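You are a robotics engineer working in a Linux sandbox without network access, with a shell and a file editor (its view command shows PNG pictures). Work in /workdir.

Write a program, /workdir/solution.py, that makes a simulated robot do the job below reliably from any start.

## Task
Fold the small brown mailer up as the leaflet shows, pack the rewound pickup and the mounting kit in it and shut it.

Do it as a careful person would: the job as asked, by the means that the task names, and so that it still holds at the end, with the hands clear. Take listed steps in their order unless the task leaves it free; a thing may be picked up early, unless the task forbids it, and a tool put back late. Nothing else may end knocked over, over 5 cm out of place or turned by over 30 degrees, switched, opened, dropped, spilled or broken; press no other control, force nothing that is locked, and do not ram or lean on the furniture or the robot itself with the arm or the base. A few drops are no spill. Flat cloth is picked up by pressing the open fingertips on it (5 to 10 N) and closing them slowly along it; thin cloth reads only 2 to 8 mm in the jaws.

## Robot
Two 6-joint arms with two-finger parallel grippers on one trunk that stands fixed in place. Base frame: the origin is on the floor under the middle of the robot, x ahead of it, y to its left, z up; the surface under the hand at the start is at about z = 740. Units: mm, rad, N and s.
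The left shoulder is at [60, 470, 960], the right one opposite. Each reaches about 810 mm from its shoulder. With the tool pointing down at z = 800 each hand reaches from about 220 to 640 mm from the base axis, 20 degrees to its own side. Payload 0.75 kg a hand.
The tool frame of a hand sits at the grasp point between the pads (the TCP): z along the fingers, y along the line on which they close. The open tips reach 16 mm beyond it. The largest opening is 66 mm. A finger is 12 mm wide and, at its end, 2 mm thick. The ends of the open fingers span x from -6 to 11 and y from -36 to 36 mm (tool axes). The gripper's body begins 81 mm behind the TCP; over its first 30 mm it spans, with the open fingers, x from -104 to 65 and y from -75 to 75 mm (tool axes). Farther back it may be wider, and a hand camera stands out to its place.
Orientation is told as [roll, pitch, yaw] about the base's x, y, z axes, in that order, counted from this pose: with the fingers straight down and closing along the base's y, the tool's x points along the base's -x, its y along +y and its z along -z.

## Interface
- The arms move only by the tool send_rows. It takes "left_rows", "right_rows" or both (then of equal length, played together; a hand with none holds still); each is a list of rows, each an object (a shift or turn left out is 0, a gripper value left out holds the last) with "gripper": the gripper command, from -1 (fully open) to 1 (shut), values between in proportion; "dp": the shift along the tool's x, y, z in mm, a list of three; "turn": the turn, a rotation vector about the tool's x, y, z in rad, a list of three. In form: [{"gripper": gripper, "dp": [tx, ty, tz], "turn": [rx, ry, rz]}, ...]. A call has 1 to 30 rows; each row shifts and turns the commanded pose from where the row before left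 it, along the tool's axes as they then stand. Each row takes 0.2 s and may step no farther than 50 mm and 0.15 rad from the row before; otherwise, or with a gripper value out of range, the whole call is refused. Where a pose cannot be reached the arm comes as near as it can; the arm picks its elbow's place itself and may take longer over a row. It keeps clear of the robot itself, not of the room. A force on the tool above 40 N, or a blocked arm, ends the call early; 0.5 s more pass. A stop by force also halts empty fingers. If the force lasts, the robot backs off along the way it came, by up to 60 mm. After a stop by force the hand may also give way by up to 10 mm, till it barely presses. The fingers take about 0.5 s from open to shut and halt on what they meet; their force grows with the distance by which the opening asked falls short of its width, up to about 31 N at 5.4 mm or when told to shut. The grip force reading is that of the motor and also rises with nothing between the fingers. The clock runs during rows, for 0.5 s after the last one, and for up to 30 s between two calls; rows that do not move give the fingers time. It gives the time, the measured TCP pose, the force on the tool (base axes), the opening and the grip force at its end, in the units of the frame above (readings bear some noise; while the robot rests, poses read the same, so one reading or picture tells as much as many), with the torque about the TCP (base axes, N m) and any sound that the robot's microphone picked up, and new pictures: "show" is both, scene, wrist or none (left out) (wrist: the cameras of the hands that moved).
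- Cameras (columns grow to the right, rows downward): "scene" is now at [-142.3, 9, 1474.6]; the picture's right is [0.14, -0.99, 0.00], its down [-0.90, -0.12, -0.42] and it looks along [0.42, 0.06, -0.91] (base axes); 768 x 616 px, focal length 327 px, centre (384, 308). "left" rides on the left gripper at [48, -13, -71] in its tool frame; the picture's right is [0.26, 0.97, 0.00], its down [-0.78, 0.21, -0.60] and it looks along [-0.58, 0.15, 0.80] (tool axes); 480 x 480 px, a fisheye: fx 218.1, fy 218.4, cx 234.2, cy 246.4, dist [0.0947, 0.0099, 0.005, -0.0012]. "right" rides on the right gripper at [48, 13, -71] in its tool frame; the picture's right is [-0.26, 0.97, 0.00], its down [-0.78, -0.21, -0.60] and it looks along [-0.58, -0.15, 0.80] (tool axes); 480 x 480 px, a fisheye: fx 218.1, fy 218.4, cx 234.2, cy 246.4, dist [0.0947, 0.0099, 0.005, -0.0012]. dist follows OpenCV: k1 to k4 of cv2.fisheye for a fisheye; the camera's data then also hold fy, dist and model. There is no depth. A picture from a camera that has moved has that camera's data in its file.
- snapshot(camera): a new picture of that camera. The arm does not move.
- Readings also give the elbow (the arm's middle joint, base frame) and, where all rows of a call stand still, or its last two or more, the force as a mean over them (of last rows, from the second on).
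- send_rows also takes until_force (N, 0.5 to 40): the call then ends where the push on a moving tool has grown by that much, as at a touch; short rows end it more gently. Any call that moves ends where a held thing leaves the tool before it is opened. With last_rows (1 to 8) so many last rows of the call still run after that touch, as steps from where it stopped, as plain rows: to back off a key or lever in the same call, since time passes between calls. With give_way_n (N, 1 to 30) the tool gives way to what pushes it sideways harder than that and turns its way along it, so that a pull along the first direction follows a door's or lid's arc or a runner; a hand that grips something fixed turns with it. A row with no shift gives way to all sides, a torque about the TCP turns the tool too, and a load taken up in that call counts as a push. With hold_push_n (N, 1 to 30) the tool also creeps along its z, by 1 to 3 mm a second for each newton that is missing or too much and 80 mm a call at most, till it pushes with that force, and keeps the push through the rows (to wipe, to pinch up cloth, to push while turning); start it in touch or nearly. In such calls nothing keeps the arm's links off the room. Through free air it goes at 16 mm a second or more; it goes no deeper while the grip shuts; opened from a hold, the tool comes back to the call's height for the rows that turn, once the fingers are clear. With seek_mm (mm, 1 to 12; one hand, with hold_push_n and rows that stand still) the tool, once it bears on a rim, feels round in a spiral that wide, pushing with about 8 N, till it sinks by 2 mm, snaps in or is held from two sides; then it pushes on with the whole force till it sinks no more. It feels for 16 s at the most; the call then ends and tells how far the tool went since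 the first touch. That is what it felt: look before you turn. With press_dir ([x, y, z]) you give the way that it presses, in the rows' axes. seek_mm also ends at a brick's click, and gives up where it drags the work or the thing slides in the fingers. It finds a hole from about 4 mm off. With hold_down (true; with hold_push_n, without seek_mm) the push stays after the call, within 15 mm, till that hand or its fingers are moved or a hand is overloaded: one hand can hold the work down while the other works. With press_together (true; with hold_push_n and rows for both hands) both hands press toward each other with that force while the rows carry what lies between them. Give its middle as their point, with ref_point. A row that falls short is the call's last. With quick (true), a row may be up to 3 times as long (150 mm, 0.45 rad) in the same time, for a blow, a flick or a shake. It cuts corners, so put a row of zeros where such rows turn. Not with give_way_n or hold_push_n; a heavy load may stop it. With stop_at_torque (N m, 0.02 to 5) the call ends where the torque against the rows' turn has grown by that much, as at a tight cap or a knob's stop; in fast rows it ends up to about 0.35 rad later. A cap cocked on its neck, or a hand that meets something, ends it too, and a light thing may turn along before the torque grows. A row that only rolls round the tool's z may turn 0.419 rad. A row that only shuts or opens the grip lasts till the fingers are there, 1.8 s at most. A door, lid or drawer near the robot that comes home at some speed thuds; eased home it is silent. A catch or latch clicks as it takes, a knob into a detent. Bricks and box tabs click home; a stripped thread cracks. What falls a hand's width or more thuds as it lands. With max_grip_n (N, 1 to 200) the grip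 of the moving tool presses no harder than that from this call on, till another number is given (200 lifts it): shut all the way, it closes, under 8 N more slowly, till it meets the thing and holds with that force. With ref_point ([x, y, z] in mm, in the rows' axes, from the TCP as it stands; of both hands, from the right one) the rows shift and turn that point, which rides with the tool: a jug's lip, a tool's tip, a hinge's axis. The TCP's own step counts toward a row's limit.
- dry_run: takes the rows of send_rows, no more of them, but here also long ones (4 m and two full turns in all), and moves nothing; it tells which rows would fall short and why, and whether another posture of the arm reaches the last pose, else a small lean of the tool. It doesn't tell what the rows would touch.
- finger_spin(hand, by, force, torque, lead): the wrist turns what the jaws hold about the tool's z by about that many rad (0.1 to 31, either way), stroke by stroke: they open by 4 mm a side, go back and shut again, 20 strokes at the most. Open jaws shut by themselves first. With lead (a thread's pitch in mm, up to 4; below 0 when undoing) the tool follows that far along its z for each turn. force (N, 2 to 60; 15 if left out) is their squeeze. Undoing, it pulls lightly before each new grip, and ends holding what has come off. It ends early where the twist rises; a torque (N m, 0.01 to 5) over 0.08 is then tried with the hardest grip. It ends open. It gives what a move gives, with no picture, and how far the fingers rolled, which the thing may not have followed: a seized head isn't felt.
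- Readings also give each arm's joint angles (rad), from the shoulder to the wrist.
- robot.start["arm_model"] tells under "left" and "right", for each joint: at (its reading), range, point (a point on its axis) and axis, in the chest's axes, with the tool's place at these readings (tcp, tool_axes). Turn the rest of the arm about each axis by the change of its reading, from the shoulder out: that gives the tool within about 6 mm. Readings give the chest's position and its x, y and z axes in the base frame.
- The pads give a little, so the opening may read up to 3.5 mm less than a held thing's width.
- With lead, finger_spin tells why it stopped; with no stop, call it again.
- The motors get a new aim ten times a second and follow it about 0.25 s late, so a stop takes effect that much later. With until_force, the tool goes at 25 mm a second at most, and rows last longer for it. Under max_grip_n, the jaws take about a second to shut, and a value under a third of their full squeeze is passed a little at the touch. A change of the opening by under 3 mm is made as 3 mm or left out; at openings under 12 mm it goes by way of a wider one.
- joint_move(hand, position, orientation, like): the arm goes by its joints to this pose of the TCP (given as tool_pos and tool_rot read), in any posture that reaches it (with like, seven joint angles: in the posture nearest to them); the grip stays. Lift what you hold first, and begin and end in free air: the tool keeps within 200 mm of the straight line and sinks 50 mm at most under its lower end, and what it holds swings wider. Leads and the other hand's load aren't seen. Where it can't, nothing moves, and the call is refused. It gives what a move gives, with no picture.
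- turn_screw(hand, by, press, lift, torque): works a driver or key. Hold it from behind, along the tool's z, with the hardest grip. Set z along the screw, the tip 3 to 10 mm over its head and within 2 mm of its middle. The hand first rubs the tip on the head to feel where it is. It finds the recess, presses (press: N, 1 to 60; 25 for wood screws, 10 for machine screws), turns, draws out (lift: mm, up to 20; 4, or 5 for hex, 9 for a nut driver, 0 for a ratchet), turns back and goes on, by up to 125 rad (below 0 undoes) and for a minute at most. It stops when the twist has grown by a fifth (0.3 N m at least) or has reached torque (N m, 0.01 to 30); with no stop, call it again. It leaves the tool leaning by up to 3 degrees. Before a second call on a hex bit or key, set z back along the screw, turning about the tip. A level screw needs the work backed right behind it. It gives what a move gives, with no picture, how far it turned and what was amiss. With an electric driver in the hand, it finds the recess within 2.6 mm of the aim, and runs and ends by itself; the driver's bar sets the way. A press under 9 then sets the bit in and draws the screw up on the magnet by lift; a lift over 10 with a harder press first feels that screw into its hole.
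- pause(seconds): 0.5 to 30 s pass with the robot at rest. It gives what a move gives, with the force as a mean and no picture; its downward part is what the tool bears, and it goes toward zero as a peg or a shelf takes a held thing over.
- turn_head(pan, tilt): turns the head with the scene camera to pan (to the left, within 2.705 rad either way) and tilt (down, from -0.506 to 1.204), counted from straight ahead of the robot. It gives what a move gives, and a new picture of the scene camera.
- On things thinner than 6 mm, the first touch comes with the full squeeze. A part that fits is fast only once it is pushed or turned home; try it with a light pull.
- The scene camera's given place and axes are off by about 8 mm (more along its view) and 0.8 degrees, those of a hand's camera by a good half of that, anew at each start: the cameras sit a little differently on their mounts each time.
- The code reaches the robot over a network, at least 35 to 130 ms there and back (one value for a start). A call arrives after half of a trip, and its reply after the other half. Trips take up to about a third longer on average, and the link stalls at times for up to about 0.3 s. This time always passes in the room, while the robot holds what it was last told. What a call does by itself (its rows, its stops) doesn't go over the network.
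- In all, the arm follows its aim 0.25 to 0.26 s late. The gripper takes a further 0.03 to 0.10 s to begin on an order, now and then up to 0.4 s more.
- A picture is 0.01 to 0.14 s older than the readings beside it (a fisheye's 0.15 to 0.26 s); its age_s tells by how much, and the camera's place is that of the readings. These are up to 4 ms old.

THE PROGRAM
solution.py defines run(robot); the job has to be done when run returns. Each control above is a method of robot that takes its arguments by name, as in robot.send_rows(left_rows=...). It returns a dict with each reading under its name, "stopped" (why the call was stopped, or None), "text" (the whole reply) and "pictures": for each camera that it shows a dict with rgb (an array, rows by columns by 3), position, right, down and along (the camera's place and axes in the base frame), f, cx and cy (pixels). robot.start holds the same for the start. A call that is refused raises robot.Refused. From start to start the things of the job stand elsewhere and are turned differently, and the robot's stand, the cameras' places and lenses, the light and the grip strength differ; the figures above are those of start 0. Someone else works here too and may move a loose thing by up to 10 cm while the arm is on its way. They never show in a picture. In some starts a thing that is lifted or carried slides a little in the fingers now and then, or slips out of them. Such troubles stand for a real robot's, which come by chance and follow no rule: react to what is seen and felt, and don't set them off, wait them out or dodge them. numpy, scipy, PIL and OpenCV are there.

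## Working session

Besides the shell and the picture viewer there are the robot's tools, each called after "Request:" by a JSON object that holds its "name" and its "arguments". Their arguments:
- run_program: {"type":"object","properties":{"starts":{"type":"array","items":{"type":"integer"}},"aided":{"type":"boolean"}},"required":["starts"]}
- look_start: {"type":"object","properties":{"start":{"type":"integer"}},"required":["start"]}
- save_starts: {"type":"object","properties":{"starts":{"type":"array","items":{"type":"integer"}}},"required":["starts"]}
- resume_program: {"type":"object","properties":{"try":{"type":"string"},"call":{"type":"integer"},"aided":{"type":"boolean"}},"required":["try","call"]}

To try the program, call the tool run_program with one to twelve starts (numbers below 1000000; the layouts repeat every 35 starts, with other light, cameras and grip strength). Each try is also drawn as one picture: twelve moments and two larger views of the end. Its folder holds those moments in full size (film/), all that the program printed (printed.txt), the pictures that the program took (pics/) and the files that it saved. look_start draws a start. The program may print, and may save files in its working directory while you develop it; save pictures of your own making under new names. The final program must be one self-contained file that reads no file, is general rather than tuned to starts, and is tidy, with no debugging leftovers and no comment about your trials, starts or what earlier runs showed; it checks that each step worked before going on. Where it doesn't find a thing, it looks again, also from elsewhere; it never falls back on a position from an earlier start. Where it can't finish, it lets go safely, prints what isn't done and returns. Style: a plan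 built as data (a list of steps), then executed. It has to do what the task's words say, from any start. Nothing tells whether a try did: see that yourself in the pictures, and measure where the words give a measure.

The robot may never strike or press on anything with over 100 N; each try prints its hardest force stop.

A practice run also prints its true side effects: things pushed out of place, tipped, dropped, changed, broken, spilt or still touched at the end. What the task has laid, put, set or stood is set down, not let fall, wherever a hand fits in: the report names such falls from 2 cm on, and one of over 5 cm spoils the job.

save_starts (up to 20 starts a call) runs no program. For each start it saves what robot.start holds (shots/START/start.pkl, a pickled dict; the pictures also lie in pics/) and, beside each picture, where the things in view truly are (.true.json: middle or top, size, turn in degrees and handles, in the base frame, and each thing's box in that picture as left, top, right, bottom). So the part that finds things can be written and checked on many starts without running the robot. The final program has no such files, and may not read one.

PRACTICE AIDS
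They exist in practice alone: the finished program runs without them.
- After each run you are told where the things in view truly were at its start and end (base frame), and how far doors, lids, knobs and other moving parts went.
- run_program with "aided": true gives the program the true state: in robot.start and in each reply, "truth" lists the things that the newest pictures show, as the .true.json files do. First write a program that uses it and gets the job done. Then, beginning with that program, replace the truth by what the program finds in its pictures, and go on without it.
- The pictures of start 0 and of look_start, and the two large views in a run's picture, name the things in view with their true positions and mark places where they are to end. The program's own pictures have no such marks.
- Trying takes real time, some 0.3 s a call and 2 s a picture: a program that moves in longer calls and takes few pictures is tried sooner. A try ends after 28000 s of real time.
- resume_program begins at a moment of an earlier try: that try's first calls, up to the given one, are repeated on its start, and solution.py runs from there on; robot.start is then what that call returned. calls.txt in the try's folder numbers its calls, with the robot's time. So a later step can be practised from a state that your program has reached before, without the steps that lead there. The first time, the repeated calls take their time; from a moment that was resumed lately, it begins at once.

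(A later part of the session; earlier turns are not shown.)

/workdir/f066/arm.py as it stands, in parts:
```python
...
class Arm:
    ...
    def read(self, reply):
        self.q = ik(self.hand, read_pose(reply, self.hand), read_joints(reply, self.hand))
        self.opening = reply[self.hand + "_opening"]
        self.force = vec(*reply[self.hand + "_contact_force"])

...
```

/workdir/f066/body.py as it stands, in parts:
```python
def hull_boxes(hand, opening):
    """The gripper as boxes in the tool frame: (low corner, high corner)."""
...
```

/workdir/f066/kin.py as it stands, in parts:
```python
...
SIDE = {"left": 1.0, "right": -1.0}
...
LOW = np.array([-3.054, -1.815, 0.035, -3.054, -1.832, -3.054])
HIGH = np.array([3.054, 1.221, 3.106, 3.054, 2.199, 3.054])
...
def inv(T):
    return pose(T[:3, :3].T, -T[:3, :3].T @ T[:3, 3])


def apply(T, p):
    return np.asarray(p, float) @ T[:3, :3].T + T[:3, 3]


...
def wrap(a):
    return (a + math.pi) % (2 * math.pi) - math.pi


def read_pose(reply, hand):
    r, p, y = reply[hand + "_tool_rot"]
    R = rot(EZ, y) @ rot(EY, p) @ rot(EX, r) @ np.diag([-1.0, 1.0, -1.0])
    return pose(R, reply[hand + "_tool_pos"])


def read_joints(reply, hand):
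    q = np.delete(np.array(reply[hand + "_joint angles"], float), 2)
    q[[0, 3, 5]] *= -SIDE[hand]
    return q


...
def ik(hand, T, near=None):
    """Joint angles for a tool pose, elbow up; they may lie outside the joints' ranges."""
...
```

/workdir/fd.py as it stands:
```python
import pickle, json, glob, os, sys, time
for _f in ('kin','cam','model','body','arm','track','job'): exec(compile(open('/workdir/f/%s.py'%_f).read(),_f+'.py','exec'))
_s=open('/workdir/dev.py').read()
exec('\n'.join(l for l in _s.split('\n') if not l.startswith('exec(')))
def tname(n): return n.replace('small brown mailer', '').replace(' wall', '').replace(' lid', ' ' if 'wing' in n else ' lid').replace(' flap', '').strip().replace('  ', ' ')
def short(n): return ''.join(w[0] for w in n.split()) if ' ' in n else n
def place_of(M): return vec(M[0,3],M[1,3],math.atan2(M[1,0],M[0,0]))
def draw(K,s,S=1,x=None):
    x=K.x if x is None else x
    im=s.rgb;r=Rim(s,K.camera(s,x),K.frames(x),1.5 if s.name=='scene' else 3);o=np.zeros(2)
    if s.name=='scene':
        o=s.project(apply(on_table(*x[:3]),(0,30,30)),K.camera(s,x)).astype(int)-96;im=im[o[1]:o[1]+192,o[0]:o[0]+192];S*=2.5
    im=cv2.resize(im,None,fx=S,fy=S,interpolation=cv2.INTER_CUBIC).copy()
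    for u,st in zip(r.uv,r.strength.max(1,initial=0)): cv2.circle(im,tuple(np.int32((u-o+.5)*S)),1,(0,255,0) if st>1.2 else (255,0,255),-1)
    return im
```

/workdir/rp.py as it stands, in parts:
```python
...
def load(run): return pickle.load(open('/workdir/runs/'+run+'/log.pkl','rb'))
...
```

```bash
cd /workdir && for s in 35 37 48 54 79; do echo == $s; grep -E -B4 'seat_side:(9|8) ' runs/063_start$s/out.txt | head -24 | cut -c1-120; done
```

```text
== 35
  387 work_side:2 l at -74 2 30 err 5 1 5 F -9 -9 7 op 23 | li=65 | 391 9 -92 
  388 work_side:2 l at -73 3 25 err 6 2 9 F -12 -10 10 op 23 | | 391 9 -92 
  389 work_side:2 l at -74 3 25 err 7 3 11 F 5 -1 16 op 19 | li=85 lt=81 | 391 9 -92 
  390 work_side:2 l at -77 4 22 err 4 4 11 F -0 -3 15 op 13 | li=104 lt=70 | 391 9 -92 
!! 391 seat_side:8  ['heard: click']
  391 seat_side:8 l at -79 5 18 err 1 5 10 F -16 -12 17 op 9 | li=100 lt=81 | 392 9 -92 
  392 seat_side:9 l at -79 2 8 err 0 2 0 F -8 -7 4 op 24 | | 392 9 -92 
--
!! 484 work_side:2 stopped in row 1 (right hand): the held thing left the tool; the commanded pose is now the measured o
  484 work_side:2 r at 80 0 15 err -1 1 3 F -5 0 0 op 12 | li=97 ri=99 | 399 13 -91 
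  485 recover:12 l at -38 -53 50 err -3 4 -0 F -1 4 10 op 3 | | 399 13 -91 
  486 work_side:2 r at 80 1 13 err -1 1 2 F -4 1 4 op 12 | | 399 13 -91 
  487 seat_side:9 r at 81 1 12 err -0 1 0 F -2 1 7 op 24 | | 399 13 -91 
== 37
  414 work_side:2 l at -75 4 28 err 3 1 3 F -9 -8 5 op 24 | li=66 | 393 9 -92 
  415 work_side:2 l at -73 6 25 err 4 2 9 F -13 -11 14 op 23 | | 393 9 -92 
  416 work_side:2 l at -74 6 24 err 6 3 10 F 6 -1 17 op 20 | lbe=91 li=84 lo=90 lt=81 | 393 8 -92 
  417 work_side:2 l at -77 6 23 err 4 3 11 F -3 -4 17 op 14 | li=102 lt=71 | 394 7 -92 
!! 418 seat_side:8  ['heard: click']
  418 seat_side:8 l at -79 8 17 err 1 5 9 F -13 -10 17 op 9 | lt=80 | 394 7 -92 
  419 seat_side:9 l at -79 7 17 err 0 4 9 F -6 -4 0 op 24 | li=99 | 394 7 -92 
--
!! 512 work_side:2 stopped in row 1 (right hand): the held thing left the tool; the commanded pose is now the measured o
  512 work_side:2 r at 80 4 16 err -1 3 4 F 0 -0 1 op 12 | li=96 lt=83 ri=109 rt=70 | 389 23 -89 
  513 recover:12 l at -37 -52 50 err -2 2 -0 F -4 -2 10 op 2 | | 389 22 -89 
  514 work_side:2 r at 80 4 14 err -0 2 3 F -5 3 4 op 12 | | 389 22 -89 
  515 seat_side:8 r at 80 2 11 err 1 1 2 F 19 -12 11 op 9 | rt=74 | 389 22 -89 
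  516 seat_side:9 r at 79 2 8 err 0 0 0 F 14 -8 5 op 24 | ri=104 | 389 22 -89 
== 48
!! 380 work_side:2 stopped in row 1 (left hand): the held thing left the tool; the commanded pose is now the measured on
  380 work_side:2 l at -79 6 19 err 1 3 8 F -6 -3 0 op 10 | li=110 lt=69 | 388 8 -91 
  381 recover:12 r at 69 3 8 err 2 3 -1 F 6 -3 22 op 30 | | 388 8 -91 
  382 work_side:2 l at -80 5 13 err 0 2 2 F 5 3 5 op 13 | | 388 8 -91 
  383 seat_side:8 l at -80 4 11 err -1 1 2 F -17 -9 9 op 9 | lt=72 | 388 8 -91 
  384 seat_side:9 l at -78 3 8 err 0 -0 -1 F -13 -8 6 op 24 | | 388 8 -91 
--
  448 work_side:2 l at -75 4 27 err 2 -0 2 F -12 -8 4 op 22 | li=95 lo=89 lt=69 | 390 22 -92 
  449 work_side:2 l at -76 4 17 err 1 -0 2 F -13 -7 5 op 22 | lfe=89 li=98 | 390 22 -92 
  450 work_side:2 l at -77 4 16 err 1 0 3 F 6 2 6 op 16 | li=102 | 390 22 -92 
  451 work_side:2 l at -79 4 16 err 0 0 4 F 4 1 8 op 10 | li=110 | 391 22 -92 
  452 seat_side:8 l at -79 4 12 err -2 1 4 F -19 -13 11 op 9 | | 391 21 -92 
  453 seat_side:9 l at -78 3 10 err 0 -0 1 F -13 -7 5 op 24 | | 391 21 -92 
--
  495 work_side:2 l at -76 3 27 err 1 -1 2 F -12 -8 4 op 24 | li=95 lo=89 lt=69 | 391 21 -92 
  496 work_side:2 l at -75 3 17 err 1 -1 1 F -14 -9 5 op 21 | li=98 | 391 21 -92 
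  497 work_side:2 l at -77 4 16 err 2 0 3 F 5 1 6 op 16 | li=102 | 391 21 -92 
  498 work_side:2 l at -80 5 12 err -1 1 1 F 1 1 5 op 12 | lbe=90 lfe=90 li=109 | 391 21 -92 
  499 seat_side:8 l at -79 5 11 err -1 1 3 F -14 -7 8 op 9 | | 391 21 -92 
  500 seat_side:9 l at -78 3 9 err -0 -1 1 F -10 -8 5 op 24 | | 391 21 -92 
== 54
  364 work_side:2 l at -76 3 29 err 2 -2 4 F -10 -7 6 op 22 | li=72 lt=91 | 400 10 -89 
  365 work_side:2 l at -74 4 23 err 3 -0 8 F -11 -8 8 op 23 | | 400 10 -89 
  366 work_side:2 l at -74 5 23 err 5 0 9 F 1 -4 14 op 20 | lfe=90 li=85 lo=90 lt=81 | 400 10 -89 
  367 work_side:2 l at -77 4 22 err 3 2 11 F -4 -6 15 op 14 | lbe=93 li=104 lt=70 | 401 10 -90 
  368 seat_side:8 l at -79 5 21 err 0 3 12 F -20 -12 20 op 10 | li=110 | 402 9 -91 
  369 seat_side:9 l at -79 1 11 err 0 -1 2 F -9 -6 6 op 24 | lbe=89 li=100 lt=73 | 402 9 -91 
--
!! 427 work_side:2 stopped in row 1 (left hand): the held thing left the tool; the commanded pose is now the measured on
  427 work_side:2 l at -79 5 14 err 1 1 3 F 2 -0 -1 op 12 | li=109 lt=69 | 404 19 -92 
  428 recover:12 r at 67 1 9 err 0 1 0 F 6 -8 23 op 31 | | 404 19 -92 
  429 work_side:2 l at -79 5 14 err 1 1 3 F 5 2 5 op 12 | | 404 19 -92 
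  430 seat_side:8 l at -79 5 12 err -0 2 4 F -15 -10 8 op 9 | | 405 19 -92 
  431 seat_side:9 l at -78 4 11 err 1 1 3 F -9 -8 6 op 24 | | 405 19 -92 
--
!! 485 work_side:2 stopped in row 1 (left hand): the held thing left the tool; the commanded pose is now the measured on
  485 work_side:2 l at -78 4 17 err 1 0 6 F 0 -2 2 op 12 | li=108 | 405 19 -92 
  486 recover:12 r at 68 1 9 err 0 1 -0 F -1 3 20 op 31 | | 405 19 -92 
  487 work_side:2 l at -78 5 16 err 1 1 4 F -7 -7 9 op 12 | | 406 19 -92 
  488 seat_side:8 l at -79 6 13 err -1 4 5 F -7 -5 12 op 9 | | 406 19 -93 
  489 seat_side:9 l at -76 2 9 err 2 0 0 F -10 -8 5 op 24 | | 406 19 -93 
--
  587 work_side:2 r at 75 -1 28 err -4 -1 3 F 13 -7 4 op 25 | ri=62 ro=89 rt=98 | 412 22 -91 
  588 work_side:2 r at 73 -0 25 err -5 -0 9 F 17 -11 11 op 24 | | 411 22 -91 
  589 work_side:2 r at 74 0 25 err -6 0 11 F 1 -4 17 op 20 | ri=81 rt=83 | 412 22 -91 
== 79
  439 work_side:2 l at -78 6 16 err 2 2 2 F 0 1 -1 op 18 | li=106 lt=70 | 386 19 -90 
  440 recover:12 r at 67 4 8 err -0 2 -1 F -2 4 19 op 30 | | 386 19 -90 
  441 work_side:2 l at -79 5 13 err 1 1 -0 F 8 3 3 op 18 | | 386 19 -90 
  442 work_side:2 l at -78 4 13 err 2 -0 1 F -7 -4 5 op 12 | | 386 19 -90 
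  443 seat_side:8 l at -78 5 12 err -0 2 4 F -9 -6 12 op 9 | li=109 | 387 20 -90 
  444 seat_side:9 l at -78 5 12 err -0 2 4 F 1 -1 1 op 24 | | 387 20 -90 
--
  495 work_side:2 l at -77 6 26 err -0 2 1 F -13 -7 4 op 23 | | 386 19 -90 
  496 work_side:2 l at -77 6 18 err 0 1 2 F -12 -7 5 op 23 | | 386 19 -90 
  497 work_side:2 l at -78 5 16 err 0 0 2 F 3 1 5 op 17 | | 386 19 -90 
  498 work_side:2 l at -77 4 14 err 1 -0 3 F -1 -5 7 op 12 | | 386 19 -90 
  499 seat_side:8 l at -78 5 13 err -0 2 5 F -14 -9 11 op 9 | li=110 | 387 18 -91 
  500 seat_side:9 l at -79 5 13 err -0 2 5 F 2 1 0 op 24 | | 387 18 -91 
--
  600 work_side:2 r at 77 1 17 err -4 -1 4 F -6 3 0 op 16 | ri=125 rt=46 | 392 21 -90 
  601 recover:12 l at -37 -52 52 err -2 2 -0 F -1 2 9 op 3 | | 392 21 -90 
  602 work_side:2 r at 77 1 16 err -3 -1 3 F 9 -8 5 op 15 | | 392 21 -90 
  603 work_side:2 r at 78 1 14 err -2 -1 3 F 9 -7 7 op 12 | rt=53 | 392 21 -90 
  604 seat_side:8 r at 80 2 14 err -0 1 5 F 19 -11 12 op 9 | ri=120 rt=60 | 392 22 -89 
  605 seat_side:9 r at 78 1 10 err -2 0 2 F 10 -7 6 op 24 | rt=52 | 392 22 -89 
--
  642 work_side:2 r at 79 5 27 err -3 -1 2 F 13 -7 4 op 23 | ri=122 rt=46 | 390 24 -90 
  643 work_side:2 r at 79 5 18 err -3 -1 2 F 13 -7 4 op 23 | | 390 24 -90 
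  644 work_side:2 r at 78 4 15 err -4 -2 1 F -6 1 5 op 17 | ri=124 rt=49 | 390 24 -90 
```

```bash
cd /workdir && cat > t14.py <<'E'
exec(open('/workdir/fd.py').read())
run=sys.argv[1]; a,b=int(sys.argv[2]),int(sys.argv[3])
log=[d for d in pickle.load(open('/workdir/runs/'+run+'/log.pkl','rb')) if d['kind']=='move' and a<=d['n']<=b]
def pts(h,T,op):
    out=[]
    for lo,hi in hull_boxes(h,op):
        g=np.array(np.meshgrid(*[np.linspace(l,u,max(2,int((u-l)/6))) for l,u in zip(lo,hi)])).reshape(3,-1).T
        out.append(apply(T,g))
    return np.vstack(out)
from scipy.spatial import cKDTree
for d in log:
    P={h:pts(h,d['now'][h],d[h+'_opening']) for h in SIDE}
    dist,i=cKDTree(P['left']).query(P['right']); k=dist.argmin()
    h=sys.argv[4]
    q=ik(h,read_pose(d,h),read_joints(d,h)); qc=ik(h,d['cmd'][h])
    print(d['n'],d['where'],'gap %.0f'%dist[k],'at',np.round(apply(inv(d['now']['right']),P['right'][k])),np.round(apply(inv(d['now']['left']),P['left'][i[k]])),'q',np.round(q,2),'strain',np.round(wrap(qc-q),3),'M',d[h+'_moment'],'Fl',d['left_contact_force'])
print(log[-1]['text']); print(LOW,HIGH)
E
python3 t14.py 066_start41 473 484 right; python3 t14.py 066_start42 460 470 right
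```

```text
473 work_side:2 gap 93 at [11. 26.  8.] [ 9. -5. 16.] q [0.81 0.57 1.69 0.39 0.5  0.57] strain [ 0.01  0.   -0.02 -0.01  0.    0.01] M [0.16, -0.23, -0.13] Fl [0.0, 1.5, 9.4]
474 work_side:2 gap 73 at [ 18.  75. -81.] [ 65. -13. -68.] q [ 0.89  0.61  1.6  -0.04  0.6   0.98] strain [ 0.    0.   -0.02 -0.    0.    0.01] M [0.34, -0.14, -0.08] Fl [0.7, 1.0, 10.3]
475 work_side:2 gap 61 at [ 18.  75. -96.] [ 65.  -2. -68.] q [ 0.96  0.66  1.55 -0.34  0.68  1.28] strain [ 0.01  0.01 -0.02 -0.01  0.01 -0.01] M [0.91, -0.08, -0.09] Fl [-0.8, 1.7, 10.0]
476 work_side:2 gap 55 at [ 18.  75. -81.] [ 14. -15.  -4.] q [ 1.01  0.73  1.52 -0.58  0.74  1.53] strain [ 0.02  0.01 -0.02 -0.    0.01 -0.05] M [1.78, 0.04, -0.26] Fl [0.8, 3.0, 8.6]
477 seat_side:7 gap 51 at [  -2.   75. -111.] [ 65. -13. -68.] q [ 1.02  0.72  1.5  -0.58  0.79  1.53] strain [ 0.01 -0.02 -0.01 -0.01  0.02 -0.09] M [2.3, 0.05, -0.35] Fl [-1.9, 6.9, 14.0]
478 seat_side:8 gap 51 at [  -2.   75. -111.] [ 65. -13. -68.] q [ 1.02  0.72  1.5  -0.59  0.79  1.53] strain [ 0.01  0.02  0.01 -0.    0.01 -0.08] M [2.01, -0.3, -0.35] Fl [0.3, 3.3, 10.9]
479 seat_side:10 gap 51 at [  -2.   75. -111.] [ 65. -13. -68.] q [ 1.02  0.73  1.49 -0.6   0.79  1.54] strain [ 0.01  0.03  0.   -0.   -0.   -0.07] M [1.77, 0.29, -0.59] Fl [1.1, 0.8, 8.9]
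480 seat_side:11 gap 51 at [  -2.   75. -111.] [ 65. -13. -68.] q [ 1.02  0.73  1.49 -0.6   0.79  1.54] strain [ 0.01  0.02  0.    0.    0.01 -0.08] M [2.44, -0.11, -0.11] Fl [-0.3, 2.5, 11.4]
481 seat_side:7 gap 52 at [  -2.   75. -111.] [ 65. -13. -68.] q [ 1.02  0.73  1.49 -0.58  0.8   1.53] strain [ 0.01 -0.03  0.    0.    0.01 -0.08] M [1.94, -0.28, -0.38] Fl [-1.2, 5.6, 12.7]
482 seat_side:8 gap 52 at [  -2.   75. -111.] [ 65. -13. -68.] q [ 1.02  0.73  1.49 -0.58  0.8   1.53] strain [ 0.01  0.01  0.01 -0.    0.   -0.07] M [2.21, -0.22, -0.28] Fl [-0.1, 2.5, 11.0]
483 seat_side:10 gap 52 at [  -2.   75. -111.] [ 65. -13. -68.] q [ 1.02  0.73  1.49 -0.6   0.79  1.52] strain [ 0.01  0.03  0.   -0.01 -0.   -0.06] M [1.84, 0.36, -0.47] Fl [0.0, 1.7, 9.5]
484 seat_side:11 gap 51 at [  -2.   75. -111.] [ 65. -13. -68.] q [ 1.02  0.73  1.49 -0.6   0.79  1.53] strain [ 0.01  0.02  0.    0.    0.01 -0.07] M [2.43, -0.24, 0.02] Fl [0.4, 3.7, 12.4]
time: 832.8
left_tool_pos: [320.8, 58.7, 793.8]
left_tool_rot: [-0.04, 0.757, 1.478]
left_contact_force: [0.4, 3.7, 12.4]
left_mean force: [-0.43, 2.68, 11.11]
left_moment: [-0.13, 0.0, 0.34]
left_opening: 2.9
left_gripper_force: 33.4
left_joint angles: [0.801, 0.553, 0.0, 1.974, 1.517, 0.518, 0.946]
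left_elbow: [205.2, 319.9, 1183.9]
right_tool_pos: [403.9, -65.9, 783.3]
right_tool_rot: [0.017, -0.466, -0.117]
right_contact_force: [-3.2, -12.2, 11.5]
right_mean force: [-3.4, -12.68, 11.68]
right_moment: [2.43, -0.24, 0.02]
right_opening: 16.8
right_gripper_force: 12.7
right_joint angles: [1.018, 0.731, 0.0, 1.489, -0.599, 0.787, 1.529]
right_elbow: [189.0, -261.9, 1142.9]
right joints allow a turn about the tool's z of: [1.571, -4.538]
chest position: [-0.2, 0.2, 960.1]
chest axes: [[1.0, 0.0, 0.0002], [0.0, 1.0, 0.0], [-0.0002, 0.0, 1.0]]
head pan, tilt: [0.07, 1.133]
[-3.05 -1.81  0.04 -3.05 -1.83 -3.05] [3.05 1.22 3.11 3.05 2.2  3.05]
460 work_side:2 gap 73 at [ 18.  75. -81.] [ 65. -13. -68.] q [ 0.89  0.58  1.66 -0.03  0.56  0.92] strain [ 0.   -0.   -0.01 -0.01  0.    0.01] M [0.25, -0.11, 0.0] Fl [0.6, 2.0, 10.7]
461 work_side:2 gap 59 at [ 18.  75. -96.] [ 65.  -2. -68.] q [ 0.97  0.63  1.61 -0.36  0.64  1.25] strain [ 0.    0.01 -0.02 -0.    0.01 -0.02] M [0.94, -0.11, -0.14] Fl [-0.8, 2.6, 10.5]
462 work_side:2 gap 46 at [ 18.  75. -81.] [14.  1. -4.] q [ 1.04  0.71  1.57 -0.61  0.71  1.46] strain [-0.    0.   -0.02  0.01  0.01 -0.01] M [0.29, -0.02, 0.07] Fl [-0.1, 2.2, 10.2]
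463 seat_side:7 gap 46 at [ 18.  75. -81.] [14.  1. -4.] q [ 1.04  0.72  1.55 -0.59  0.78  1.42] strain [-0.01 -0.05 -0.01 -0.01  0.   -0.01] M [0.25, 0.06, 0.01] Fl [-1.4, 3.1, 10.8]
464 seat_side:8 gap 48 at [ 18.  75. -81.] [14.  1. -4.] q [ 1.04  0.71  1.57 -0.61  0.76  1.43] strain [-0.01 -0.04 -0.01 -0.    0.01 -0.01] M [-0.18, 0.06, -0.14] Fl [0.6, 1.2, 8.6]
465 seat_side:10 gap 46 at [ 18.  75. -81.] [14.  1. -4.] q [ 1.04  0.72  1.56 -0.61  0.76  1.43] strain [-0.01  0.01 -0.01 -0.01 -0.01  0.  ] M [-0.21, 0.27, -0.18] Fl [0.5, 0.8, 7.3]
466 seat_side:11 gap 45 at [ 18.  75. -81.] [14.  1. -4.] q [ 1.04  0.72  1.56 -0.62  0.76  1.44] strain [-0.01 -0.01 -0.01  0.    0.01 -0.01] M [0.22, 0.0, 0.1] Fl [-1.2, 0.2, 9.2]
467 seat_side:7 gap 46 at [ 18.  75. -81.] [14.  1. -4.] q [ 1.04  0.72  1.55 -0.59  0.78  1.41] strain [-0.01 -0.05 -0.01 -0.01  0.   -0.  ] M [0.37, -0.1, 0.13] Fl [-0.3, -0.1, 10.1]
468 seat_side:8 gap 49 at [ 18.  75. -81.] [14.  1. -4.] q [ 1.04  0.71  1.57 -0.61  0.77  1.43] strain [-0.01 -0.04 -0.01  0.    0.   -0.01] M [-0.1, 0.12, -0.19] Fl [-0.4, 0.9, 9.3]
469 seat_side:10 gap 47 at [ 18.  75. -81.] [14.  1. -4.] q [ 1.04  0.72  1.56 -0.62  0.77  1.43] strain [-0.01  0.01 -0.01  0.   -0.01 -0.  ] M [-0.3, 0.29, -0.11] Fl [0.6, 1.1, 8.9]
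470 seat_side:11 gap 45 at [ 18.  75. -81.] [11. -1.  8.] q [ 1.03  0.73  1.56 -0.62  0.76  1.43] strain [-0.   -0.01 -0.01  0.01  0.   -0.01] M [0.15, 0.01, 0.09] Fl [0.2, 0.1, 8.9]
time: 828.8
left_tool_pos: [329.1, 53.5, 799.4]
left_tool_rot: [0.083, 0.805, 1.623]
left_contact_force: [0.2, 0.1, 8.9]
left_mean force: [0.18, 0.43, 9.79]
left_moment: [0.08, -0.1, 0.13]
left_opening: 2.5
left_gripper_force: 30.6
left_joint angles: [0.775, 0.572, 0.0, 1.939, 1.525, 0.581, 1.028]
left_elbow: [212.0, 321.1, 1179.9]
right_tool_pos: [387.5, -75.4, 766.6]
right_tool_rot: [-0.075, -0.447, 0.054]
right_contact_force: [-1.0, -2.7, 1.3]
right_mean force: [-1.51, -3.7, 0.97]
right_moment: [0.15, 0.01, 0.09]
right_opening: 14.8
right_gripper_force: 0.1
right_joint angles: [1.033, 0.731, 0.0, 1.555, -0.616, 0.761, 1.431]
right_elbow: [185.0, -260.0, 1142.8]
right joints allow a turn about the tool's z of: [1.571, -4.363]
chest position: [-0.2, -0.0, 959.8]
chest axes: [[1.0, 0.0, 0.0001], [0.0, 1.0, 0.0], [-0.0001, 0.0, 1.0]]
head pan, tilt: [-0.117, 0.925]
[-3.05 -1.81  0.04 -3.05 -1.83 -3.05] [3.05 1.22 3.11 3.05 2.2  3.05]
```

```bash
cd /workdir && grep -nE '^(XX|--|!!)' runs/066_start58/out.txt | cut -c1-150 | sed -n 8,50p; ./sh_ 066_start58 325 460 | grep -v 'scoop:1[0-9] .*| |' | head -120
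```

```text
99:-- 7 bend up the back wall's ear from call 154 t 275.6
125:-- 8 raise the back wall from call 185 t 315.1
142:-- 9 push the blank ahead from call 205 t 363.4
153:-- 10 bend up the front wall's ear from call 221 t 385.9
179:-- 11 raise the front wall from call 252 t 421.7
196:-- 12 fold in the left front ear from call 272 t 467.8
205:-- 13 fold in the left back ear from call 285 t 500.5
214:-- 14 square the back wall from call 297 t 529.0
220:-- 15 square the front wall from call 305 t 544.7
226:-- 16 bend up the left side from call 313 t 559.3
338:XX 447 the side flap didn't come up
374:-- 17 roll and lock the left side from call 499 t 769.0
405:XX 531 the side's tab didn't click into its slot
456:XX 603 the side's tab didn't click into its slot
500:XX 662 the side's tab didn't click into its slot
502:XX GAVE UP
L 326 scoop:7 sl share 0.96 off -0.0 0.1 -0.3° lfe 82/77~1
  327 scoop:8 l at -184 -21 7 err -6 -0 7 F 3 4 4 op 66 | | 382 14 -88 
  328 scoop:9 l at -191 -24 4 err -7 -3 -2 F 9 8 -9 op 66 | | 382 14 -88 
  343 scoop:21 l at -145 -21 95 err -8 0 8 F -2 -2 -9 op 42 | | 382 14 -88 
  344 ready:5 l at -196 -9 129 err -6 0 9 F 8 11 -1 op 42 | | 382 14 -88 
L 347 scoop:23 sl share 0.93 off -0.0 -0.2 -0.3°
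  348 scoop:6 l at -185 -22 36 err -7 -1 9 F -8 -8 4 op 66 | | 382 14 -88 
L 351 scoop:7 sl share 0.96 off -0.0 -0.0 -0.3° lfe 82/77~1
  352 scoop:8 l at -184 -22 7 err -6 -1 7 F 1 1 5 op 66 | | 382 14 -88 
  353 scoop:9 l at -191 -25 5 err -7 -3 -2 F 8 8 -8 op 66 | | 382 14 -88 
  368 scoop:21 l at -145 -22 95 err -7 -1 7 F -2 -3 -8 op 42 | | 382 14 -88 
  369 ready:5 l at -196 -9 129 err -6 -0 9 F 8 11 -2 op 42 | | 382 14 -88 
L 372 scoop:23 sl share 0.93 off 0.1 -0.4 -0.3°
  373 scoop:6 l at -185 -24 36 err -7 -3 9 F -9 -7 3 op 66 | | 382 14 -88 
L 376 scoop:7 sl share 0.96 off 0.0 -0.1 -0.3° lfe 81/77~1
  377 scoop:8 l at -185 -23 7 err -7 -1 7 F 2 1 5 op 66 | | 382 14 -88 
  378 scoop:9 l at -192 -26 5 err -7 -4 -2 F 9 9 -9 op 66 | | 382 14 -88 
  393 scoop:21 l at -145 -23 95 err -8 -1 8 F -1 -3 -8 op 42 | | 382 14 -88 
  394 ready:5 l at -196 -10 128 err -6 -0 8 F 8 10 -3 op 42 | | 382 14 -88 
L 397 scoop:23 sl share 0.94 off 0.1 -0.4 -0.3° lt -3/0~3 li 4/0~4
  398 scoop:6 l at -185 -23 34 err -7 -2 7 F -9 -9 3 op 66 | | 382 14 -88 
L 401 scoop:7 sl share 0.96 off 0.1 -0.2 -0.3° lfe 81/77~1
  402 scoop:8 l at -185 -23 7 err -7 -2 7 F -0 0 5 op 66 | | 382 14 -88 
  403 scoop:9 l at -192 -26 5 err -7 -3 -2 F 9 9 -8 op 66 | | 382 14 -88 
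  418 scoop:21 l at -145 -23 95 err -7 -1 8 F -2 -3 -9 op 42 | | 382 14 -88 
  419 ready:5 l at -197 -10 128 err -6 -1 8 F 8 10 -3 op 42 | | 382 14 -88 
L 422 scoop:23 sl share 0.93 off 0.1 -0.5 -0.3° lt -4/0~3 li 5/0~4
  423 scoop:6 l at -185 -24 34 err -7 -2 6 F -9 -8 4 op 66 | | 382 14 -88 
L 426 scoop:7 sl share 0.97 off 0.1 -0.3 -0.3° lfe 81/77~1
  427 scoop:8 l at -184 -23 8 err -7 -1 7 F 2 4 6 op 66 | | 382 14 -88 
  428 scoop:9 l at -192 -27 5 err -7 -4 -2 F 9 9 -10 op 66 | | 382 14 -88 
  443 scoop:21 l at -145 -23 95 err -7 -2 8 F -2 -2 -8 op 42 | | 382 14 -88 
  444 ready:5 l at -197 -10 128 err -7 -1 8 F 9 11 -2 op 42 | | 382 14 -88 
L 447 scoop:23 sl share 0.93 off 0.1 -0.5 -0.3° lt -4/0~3 li 5/0~4
XX 447 the side flap didn't come up
  453 let_go:15 r at 120 -2 62 err -1 -1 -2 F -7 11 -9 op 30 | | 382 14 -88 
L 456 steady:6 s share 0.97 off -0.1 -0.5 -0.3° lt -4/0~3 li 4/0~4
  457 ready:5 l at -191 -14 121 err -1 -5 1 F -5 -7 2 op 42 | | 382 14 -88 
  459 ready:5 r at 189 -11 119 err -1 0 -1 F 1 -2 -9 op 30 | | 382 14 -88 
  460 hold_down:11 r at 152 -1 32 err 0 -0 0 F -2 4 3 op 60 | | 382 14 -88 
```

```bash
cd /workdir && ./sh_ 066_start58 250 326; ./sh_ 066_start58 460 531
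```

```text
L 252 scoop:23 sl share 0.91 off 0.1 0.3 -0.2°
  253 let_go:15 r at 74 -31 27 err -1 -1 -1 F -10 10 -11 op 46 | | 383 13 -89 
  254 hold_down:11 r at 150 -1 30 err -2 -1 -2 F -7 11 -10 op 60 | | 383 13 -89 
L 257 hold_down:12 sl share 0.93 off 0.3 0.2 -0.2°
  258 hold_down:13 r at 134 -1 8 err -1 -1 2 F 8 -10 11 op 60 | | 384 14 -89 
  259 hold_down:15 r at 134 -1 7 err -0 0 -0 F 1 3 19 op 60 | | 384 14 -89 
  260 raise_wall:17 l at -130 -81 59 err -0 -2 -1 F 2 4 3 op 26 | | 384 14 -89 
  261 raise_wall:18 l at -97 -81 18 err -1 -2 -0 F -8 -6 7 op 26 | | 385 14 -89 
  262 raise_wall:19 l at -96 -80 18 err 0 -1 -0 F -9 -5 11 op 2 | lfe=42 | 385 14 -89 
  263 raise_wall:22 l at -101 -50 29 err -5 -24 10 F 0 0 -7 op 3 | front=114 lfe=-27 ro=-6 rt=4 | 385 14 -89 1
  264 raise_wall:22 | front=146 lfe=-38 rfe=-13 ro=-0 rt=1 | 389 12 -90 
  265 raise_wall:23 | rfe=-29 | 390 11 -90 
  266 raise_wall:24 l at -100 -50 26 err 6 -2 5 F 4 -5 7 op 2 | front=88 lfe=4 rfe=-14 | 383 15 -88 
  267 raise_wall:25 l at -104 -47 23 err 2 1 2 F -0 -2 5 op 30 | | 383 15 -88 
  268 raise_wall:26 l at -157 -48 70 err 1 -1 0 F 8 9 -9 op 30 | | 383 15 -88 
  269 ready:5 l at -188 -7 120 err 1 -1 0 F -1 -2 -9 op 30 | | 383 14 -88 
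L 272 raise_wall:28 sl share 0.98 off -0.5 -0.3 -0.4°
  273 ready:5 l at -190 -10 120 err 1 -1 0 F 9 10 -3 op 30 | | 383 14 -88 
L 276 fold_ear:13 sl share 0.98 off -0.4 -0.1 -0.3°
  277 fold_ear:18 l at -145 -74 47 err -0 -1 -1 F 0 4 5 op 0 | | 383 15 -88 
  278 fold_ear:19 l at -118 -74 18 err -8 -1 5 F -7 -5 8 op 0 | | 383 15 -88 
  279 fold_ear:22 l at -64 -27 23 err -9 1 7 F -4 -1 -6 op 0 | front=78 lfe=129 | 383 15 -88 
  281 fold_ear:24 l at -147 -27 110 err -8 0 8 F 8 9 -8 op 0 | lfe=77 | 383 15 -88 
  282 ready:5 l at -198 -9 128 err -7 -1 8 F -1 -1 -9 op 0 | | 383 14 -88 
L 285 fold_ear:25 sl share 0.97 off -0.3 -0.6 -0.3° lfe 81/77~1
L 288 fold_ear:13 sl share 0.97 off -0.2 -0.4 -0.3° lfe 81/77~1
  289 fold_ear:18 l at -150 77 53 err -10 -1 7 F -5 -11 5 op 0 | | 383 15 -88 
  290 fold_ear:19 l at -114 78 17 err -9 -1 7 F -8 -10 6 op 0 | | 383 15 -88 
  291 fold_ear:22 l at -63 28 25 err -8 -2 6 F -11 -9 6 op 0 | back=75 lbe=126 | 383 15 -88 
  292 fold_ear:23 | lbe=131 | 383 15 -88 
  293 fold_ear:24 l at -144 -3 107 err -6 -1 8 F 8 9 -7 op 0 | lbe=77 | 383 15 -88 
  294 ready:5 l at -197 -10 128 err -7 -0 8 F -1 -3 -9 op 0 | | 383 15 -88 
L 297 fold_ear:25 sl share 0.94 off -0.0 -0.4 -0.3° lfe 83/77~1
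  298 square_wall:14 l at -148 103 154 err -9 -2 6 F -5 -14 -0 op 0 | | 383 15 -88 
  299 square_wall:15 l at -111 50 121 err -8 1 9 F 8 15 -5 op 0 | lw=5 lid=3 | 383 15 -88 
  301 square_wall:18 l at -146 75 156 err -8 1 9 F 7 14 -5 op 0 | back=87 lw=2 | 383 15 -88 
  302 ready:5 l at -196 -9 129 err -6 0 9 F 8 13 -2 op 0 | | 383 15 -88 
L 305 square_wall:19 sl share 0.94 off 0.4 -0.1 -0.2° lfe 84/77~1
  306 square_wall:14 l at -109 -89 85 err -8 -2 8 F 1 4 4 op 0 | | 383 15 -88 
  307 square_wall:15 l at -73 -56 49 err -7 -4 7 F -9 -11 9 op 0 | front=93 | 383 15 -88 
  309 square_wall:18 l at -108 -80 85 err -7 -1 8 F 9 7 -8 op 0 | front=87 | 384 15 -88 
  310 ready:5 l at -197 -12 129 err -7 -1 9 F -1 -2 -10 op 0 | | 384 15 -88 
L 313 square_wall:19 sl share 0.93 off 0.2 0.3 -0.3° lfe 84/77~1
  314 ready:5 l at -202 -12 128 err -12 -3 8 F -7 -10 -1 op 0 | | 384 15 -88 
  316 let_go:15 r at 144 -3 26 err -1 -1 -2 F -8 10 -11 op 60 | | 382 14 -88 
  317 hold_down:11 r at 88 -1 29 err 1 -2 -1 F 7 -10 6 op 30 | | 382 14 -88 
L 320 hold_down:12 sl share 0.94 off 0.0 -0.0 -0.3°
  321 hold_down:13 r at 68 -0 8 err -1 -0 2 F 7 -9 9 op 30 | | 382 14 -88 
  322 hold_down:15 r at 68 1 7 err -0 1 -0 F 2 0 21 op 30 | | 382 14 -88 
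  323 scoop:6 l at -185 -23 36 err -7 -2 8 F -9 -8 3 op 66 | | 382 14 -88 
L 326 scoop:7 sl share 0.96 off -0.0 0.1 -0.3° lfe 82/77~1
  460 hold_down:11 r at 152 -1 32 err 0 -0 0 F -2 4 3 op 60 | | 382 14 -88 
L 463 hold_down:12 sl share 0.94 off 0.1 -0.3 -0.3° lt -4/0~3 li 4/0~3 lfe 83/77~1
  464 hold_down:13 r at 134 -2 8 err -1 0 2 F 9 -11 11 op 60 | | 383 15 -88 
  465 hold_down:15 r at 134 -2 7 err -0 0 -0 F 1 -2 19 op 60 | | 383 15 -88 
  466 ready:5 l at -191 -12 119 err -3 -2 -1 F 6 9 -5 op 42 | | 383 15 -88 
  468 let_go:15 r at 144 -0 28 err 0 1 -1 F -7 12 -10 op 60 | | 383 14 -88 
  469 hold_down:11 r at 91 -2 30 err 3 -0 -0 F 6 -10 6 op 30 | | 383 14 -88 
L 472 hold_down:12 sl share 0.94 off 0.2 -0.5 -0.3° lt -4/0~3 li 4/0~3
  473 hold_down:13 r at 68 -0 8 err -1 1 2 F 8 -10 10 op 30 | | 383 14 -88 
  474 hold_down:15 r at 69 0 7 err 0 1 -1 F 0 -3 20 op 30 | | 383 14 -88 
  475 scoop:6 l at -178 -21 28 err -0 0 1 F -9 -8 4 op 66 | | 383 14 -88 
L 478 scoop:7 sl share 0.97 off -0.1 -0.4 -0.4° lfe 83/77~1
  479 scoop:8 l at -179 -21 4 err -1 0 4 F -2 -1 15 op 66 | | 383 14 -88 
  480 scoop:9 l at -179 -21 4 err 0 -0 0 F -2 -3 4 op 66 | | 383 14 -88 
  481 scoop:10 l at -184 -20 3 err -3 1 -1 F 1 4 4 op 42 | | 383 13 -88 
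  482 scoop:12 l at -184 -20 3 err -8 2 1 F -21 -13 12 op 43 | | 383 12 -88 
  483 scoop:18 l at -183 -20 3 err -8 2 -1 F -18 -10 11 op 43 | | 383 11 -88 
  484 scoop:18 l at -184 -20 3 err -8 2 -3 F -8 1 -9 op 43 | | 383 11 -88 
  485 scoop:18 l at -183 -21 6 err -8 1 -4 F -9 -1 -9 op 43 | | 383 11 -88 
  486 scoop:18 l at -183 -21 10 err -8 1 -4 F -11 -3 -9 op 43 | | 383 11 -88 
  487 scoop:18 l at -183 -21 14 err -9 1 -4 F -11 -2 -9 op 43 | | 383 11 -88 
  488 scoop:18 l at -182 -20 19 err -9 1 -4 F -11 -2 -9 op 43 | li=7 lt=7 | 383 11 -88 
  489 scoop:18 l at -180 -21 25 err -10 1 -4 F -12 -4 -8 op 43 | li=11 lt=11 | 383 10 -88 
  490 scoop:18 l at -177 -20 32 err -10 2 -3 F -13 -3 -6 op 44 | li=15 lt=14 | 383 10 -88 
  491 scoop:18 l at -170 -20 42 err -8 2 0 F -13 -5 -3 op 43 | li=26 | 383 10 -88 
  492 scoop:18 l at -164 -20 47 err -9 3 -0 F -17 -8 5 op 43 | li=39 lt=10 | 384 9 -88 
  493 scoop:18 l at -154 -21 54 err -6 3 1 F -18 -11 11 op 43 | li=60 lt=2 | 384 9 -89 
  494 scoop:18 l at -140 -21 59 err -1 2 5 F -14 -11 11 op 42 | li=76 | 384 9 -89 
  495 scoop:21 l at -143 -23 87 err -0 0 0 F -1 -2 -8 op 42 | li=36 | 384 9 -89 
  496 ready:5 l at -195 -11 120 err 0 0 -0 F 8 12 -3 op 42 | | 384 9 -89 
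L 499 scoop:23 sl share 0.89 off -0.1 -0.6 -0.3°
  500 crease_top:7 l at -233 -0 51 err 0 -1 -1 F 1 3 5 op 0 | | 384 9 -89 
  501 crease_top:8 l at -203 -0 10 err -0 -1 -1 F -6 -9 8 op 0 | | 384 9 -89 
  502 crease_top:9 l at -102 0 67 err -1 0 -1 F -7 -8 5 op 0 | back=80 front=81 lbe=86 lfe=86 lo=74 | 384 9 -89 
  503 crease_top:10 l at -85 -0 71 err -1 -0 -1 F -7 -9 6 op 0 | lbe=89 lfe=89 lo=87 | 384 9 -89 
  504 ws l at -78 0 71 err -1 0 3 F -13 -11 11 op 0 | lbe=108 lfe=109 lo=93 lt=9 | 384 9 -89 
  505 ws l at -70 0 67 err -1 1 5 F -15 -10 13 op 0 | lbe=127 lfe=130 li=39 lt=54 | 384 9 -89 
  506 ws l at -68 0 65 err -2 4 7 F -17 -13 16 op 0 | lbe=132 lfe=136 li=34 lo=96 lt=66 | 386 7 -90 
  507 crease_top:16 l at -68 0 65 err 0 -0 -0 F -2 -0 16 op 0 | | 386 7 -90 
  508 crease_top:16 l at -67 0 64 err 0 -0 -1 F -2 4 26 op 0 | front=78 li=25 lt=70 | 386 7 -90 
  509 crease_top:17 | back=78 lfe=133 li=22 | 386 7 -90 
  510 crease_top:18 l at -127 -5 80 err 0 -0 0 F 7 11 -8 op 0 | lbe=78 lfe=79 li=30 lo=56 lt=41 | 386 7 -90 
  511 seat_side:3 l at -130 -6 84 err 0 -1 1 F -3 -2 -8 op 40 | | 386 7 -90 
  512 ws l at -110 -5 52 err 0 -1 1 F -9 -9 6 op 40 | li=52 lt=60 | 386 7 -90 
  513 ws l at -93 -5 53 err -0 -2 -1 F -2 -3 -4 op 40 | lbe=92 lfe=84 lo=71 | 386 7 -90 
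  514 ws l at -80 -3 59 err 0 -0 2 F -3 -1 -6 op 37 | lbe=85 li=47 lo=77 lt=52 | 386 7 -90 
  515 ws l at -73 -3 56 err 0 -1 1 F -11 -10 4 op 37 | lfe=88 lo=84 lt=56 | 386 7 -90 
  516 ws l at -71 -2 47 err 2 -1 2 F -12 -9 4 op 37 | lbe=89 li=58 lo=87 lt=66 | 386 7 -90 
  517 ws l at -71 -0 36 err 2 -1 3 F -12 -7 6 op 37 | li=75 | 386 7 -90 
  518 ws l at -70 1 17 err 3 -1 3 F -12 -7 7 op 37 | li=92 lt=63 | 386 7 -90 
  519 seat_side:7 l at -75 0 21 err 5 -4 1 F 2 1 -11 op 17 | li=110 lt=60 | 384 8 -89 2
  520 seat_side:8 l at -75 1 20 err 6 -3 1 F 10 2 2 op 18 | | 384 8 -89 1
  521 seat_side:10 l at -75 1 17 err 5 -2 7 F -9 -11 13 op 18 | | 385 9 -89 
  522 seat_side:11 l at -75 1 17 err 5 -2 6 F -6 -7 6 op 17 | li=113 | 385 9 -89 
  523 seat_side:7 l at -76 1 19 err 4 -2 -1 F 5 1 -11 op 17 | lo=90 lt=57 | 385 9 -89 1
  524 seat_side:8 l at -80 1 17 err 1 -2 -2 F 17 6 -9 op 9 | li=122 | 385 9 -89 
  525 seat_side:10 l at -79 2 17 err 2 1 7 F -9 -9 15 op 9 | | 386 8 -90 
  526 seat_side:11 l at -79 1 13 err 2 0 2 F -10 -5 2 op 15 | | 386 8 -90 
  527 seat_side:14 l at -80 1 80 err -0 1 0 F -3 -1 -8 op 24 | lbe=79 lfe=79 li=71 lo=56 lt=41 | 386 8 -90 
  528 ready:5 l at -191 -14 120 err -0 3 -0 F 9 11 -4 op 24 | | 386 8 -90 
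L 531 view_side:7 sl share 0.94 off 0.7 -0.8 -0.3° lt 49/41~8 li 61/71~8
XX 531 the side's tab didn't click into its slot
```

```bash
cd /workdir && cat > t15.py <<'E'
exec(open('/workdir/fd.py').read())
for run in sorted(glob.glob('/workdir/runs/066_*'))+sorted(glob.glob('/workdir/runs/063_*')):
    st=(17,21) if '066' in run else (16,20)
    log=[d for d in pickle.load(open(run+'/log.pkl','rb')) if d['kind']=='move' and d['step'] in st]
    for s,h in zip(st,('left','right')):
        L=[d for d in log if d['step']==s]
        if not L: continue
        f=lambda d:'%.0f %.0f/%.0f %.0f'%tuple(d['truth'][n]['now'] for n in ('back',h+' back ear','front',h+' front ear'))
        k=next((i for i,d in enumerate(L) if d['where'].startswith('seat_side')),len(L)-1)
        print(run[-11:],h[0],'|'.join(f(L[i]) for i in (0,2,k-2,k)),' top %.0f lid %.0f tuck %.0f'%(L[k-2]['truth'][h+' top']['now'],L[k]['truth']['lid']['now'],L[k]['truth']['tuck']['now']))
log=[d for d in pickle.load(open('/workdir/runs/066_start58/log.pkl','rb')) if d['kind']=='move' and d['n'] in (277,278)]
print(log[1]['text'])
E
python3 t15.py
```

```text
066_start41 l 86 87/87 82|86 87/85 86|86 89/86 89|86 88/86 82  top 97 lid 1 tuck 0
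066_start41 r 89 88/89 80|89 88/89 88|89 89/89 89|89 88/89 85  top 98 lid 1 tuck 0
066_start42 l 86 86/87 81|86 87/84 86|86 89/86 89|86 86/86 82  top 92 lid 1 tuck 0
066_start42 r 90 87/90 81|90 88/90 88|90 89/90 89|90 87/90 86  top 98 lid 1 tuck 0
066_start47 l 86 86/87 84|86 86/86 87|86 89/86 89|86 86/86 84  top 90 lid 1 tuck -1
066_start47 r 89 88/91 83|89 88/90 88|89 89/90 89|89 88/90 86  top 98 lid 0 tuck -1
066_start48 l 86 85/87 84|85 86/86 87|86 89/86 89|86 85/86 84  top 92 lid 1 tuck 0
066_start48 r 89 88/90 85|89 88/90 88|89 90/90 90|89 88/90 86  top 99 lid 1 tuck 0
066_start49 l 86 87/88 85|86 87/87 87|86 89/86 89|86 87/86 85  top 94 lid 1 tuck 0
066_start52 l 86 86/87 84|86 87/86 87|86 92/86 92|86 86/86 85  top 98 lid 1 tuck 0
066_start52 r 89 87/90 79|89 88/89 88|89 89/90 89|89 87/90 86  top 94 lid 0 tuck 0
066_start55 l 86 87/88 84|86 87/86 87|86 89/86 89|86 87/86 84  top 98 lid 1 tuck -1
066_start56 l 86 85/87 86|85 87/87 87|86 90/86 91|86 85/86 86  top 97 lid 1 tuck 0
066_start56 r 89 89/90 82|89 89/90 88|89 89/90 89|89 88/90 86  top 95 lid 1 tuck 0
066_start58 l 86 77/87 77|80 86/81 86|78 132/78 133|76 78/77 79  top 71 lid 1 tuck 0
066_start59 l 86 87/87 81|86 87/85 87|85 125/85 122|84 87/85 86  top 91 lid 1 tuck 0
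066_start59 r 89 87/89 82|89 88/89 88|89 89/89 89|89 87/89 85  top 98 lid 1 tuck 0
066_start60 l 86 86/87 85|86 87/87 87|86 89/87 89|86 86/87 85  top 90 lid 1 tuck 0
066_start60 r 89 87/90 84|89 88/90 88|89 89/90 89|89 88/90 86  top 94 lid 1 tuck 0
066_start79 l 86 85/88 85|85 86/87 87|86 90/87 90|86 85/87 85  top 98 lid 1 tuck 0
066_start79 r 89 88/89 84|89 88/89 88|89 90/89 90|89 88/89 86  top 98 lid 1 tuck 0
063_start35 l 86 85/87 86|86 85/87 86|85 89/87 89|85 85/87 86  top 90 lid 1 tuck 0
063_start35 r 89 86/90 80|89 86/89 86|89 89/89 89|89 86/89 86  top 98 lid 1 tuck 0
063_start37 l 86 85/87 84|86 85/87 85|85 89/86 89|85 85/86 86  top 83 lid 1 tuck -0
063_start37 r 89 91/90 82|89 91/90 86|89 91/90 89|89 91/90 86  top 73 lid 1 tuck -0
063_start39 l 86 86/88 85|86 86/88 85|86 89/87 89|86 86/87 85  top 79 lid 1 tuck 0
063_start39 r 89 87/90 79|89 87/89 86|89 89/89 89|89 87/89 86  top 97 lid 1 tuck 0
063_start41 l 86 84/87 84|86 84/87 84|85 92/85 92|85 85/85 84  top 94 lid 1 tuck 0
063_start41 r 89 87/89 80|89 87/89 86|89 90/89 90|89 87/89 86  top 27 lid 1 tuck 0
063_start43 l 86 86/87 83|86 86/86 84|85 89/85 89|85 86/85 83  top 67 lid 1 tuck -1
063_start43 r 89 88/90 81|89 88/89 86|89 90/90 90|89 88/90 86  top 98 lid 1 tuck -1
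063_start45 l 86 84/87 85|86 84/87 85|85 89/86 89|85 85/86 85  top 95 lid 1 tuck 0
063_start45 r 90 87/90 84|90 87/90 87|90 90/90 90|90 87/90 86  top 98 lid 1 tuck 0
063_start48 l 86 84/87 81|86 84/87 83|85 89/87 89|85 84/87 82  top 65 lid 1 tuck 0
063_start49 l 86 86/88 84|86 86/87 85|84 89/85 89|84 86/85 85  top 93 lid 1 tuck 0
063_start49 r 89 88/90 82|89 88/90 87|89 92/90 90|89 88/90 86  top 97 lid 1 tuck 0
063_start50 l 86 87/87 83|86 87/86 84|85 90/85 90|85 87/85 86  top 94 lid 1 tuck 0
063_start50 r 89 88/90 83|89 88/90 87|89 89/90 89|89 88/90 86  top 91 lid 1 tuck 0
063_start51 l 86 86/87 84|86 86/87 84|85 89/86 89|85 86/86 84  top 58 lid 1 tuck 0
063_start51 r 90 87/90 82|90 87/90 87|90 89/90 89|90 88/90 86  top 72 lid 1 tuck 0
063_start54 l 86 85/87 82|86 85/86 84|85 89/85 89|85 85/85 82  top 71 lid 1 tuck 0
063_start54 r 90 87/90 79|90 86/89 86|90 89/89 89|90 87/89 86  top 79 lid 1 tuck 0
063_start79 l 86 85/87 86|85 85/87 86|85 89/86 89|85 85/86 86  top 94 lid 1 tuck 0
063_start79 r 85 88/90 79|85 88/89 86|85 90/89 90|85 88/89 85  top 31 lid -0 tuck 0
time: 479.0
left_tool_pos: [287.2, 145.2, 761.0]
left_tool_rot: [0.726, 0.03, 3.112]
left_contact_force: [-5.4, 6.8, 8.0]
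left_moment: [-0.11, 0.04, -0.11]
left_opening: 0.0
left_gripper_force: 24.0
left_joint angles: [0.703, 0.506, 0.0, 2.297, 1.878, 0.559, 2.019]
left_elbow: [211.2, 342.0, 1193.1]
left hand out of reach, approached as far as the arm can: row 5 (row 5: the arm would meet the robot's body; short by 10.0 mm and 0.0 rad)
right_tool_pos: [394.0, -129.0, 762.3]
right_tool_rot: [0.012, -0.789, 1.544]
right_contact_force: [0.8, -1.7, 20.5]
right_moment: [-0.02, -0.01, 0.02]
right_opening: 59.6
right_gripper_force: 0.2
right_joint angles: [0.541, 0.663, 0.0, 1.93, 1.489, 0.651, -2.311]
right_elbow: [258.9, -351.0, 1160.1]
left joints allow a turn about the tool's z of: [5.061, -1.047]
chest position: [0.0, 0.0, 960.1]
chest axes: [[1.0, 0.0, 0.0003], [0.0, 1.0, -0.0001], [-0.0003, 0.0001, 1.0]]
head pan, tilt: [-0.079, 1.042]
```

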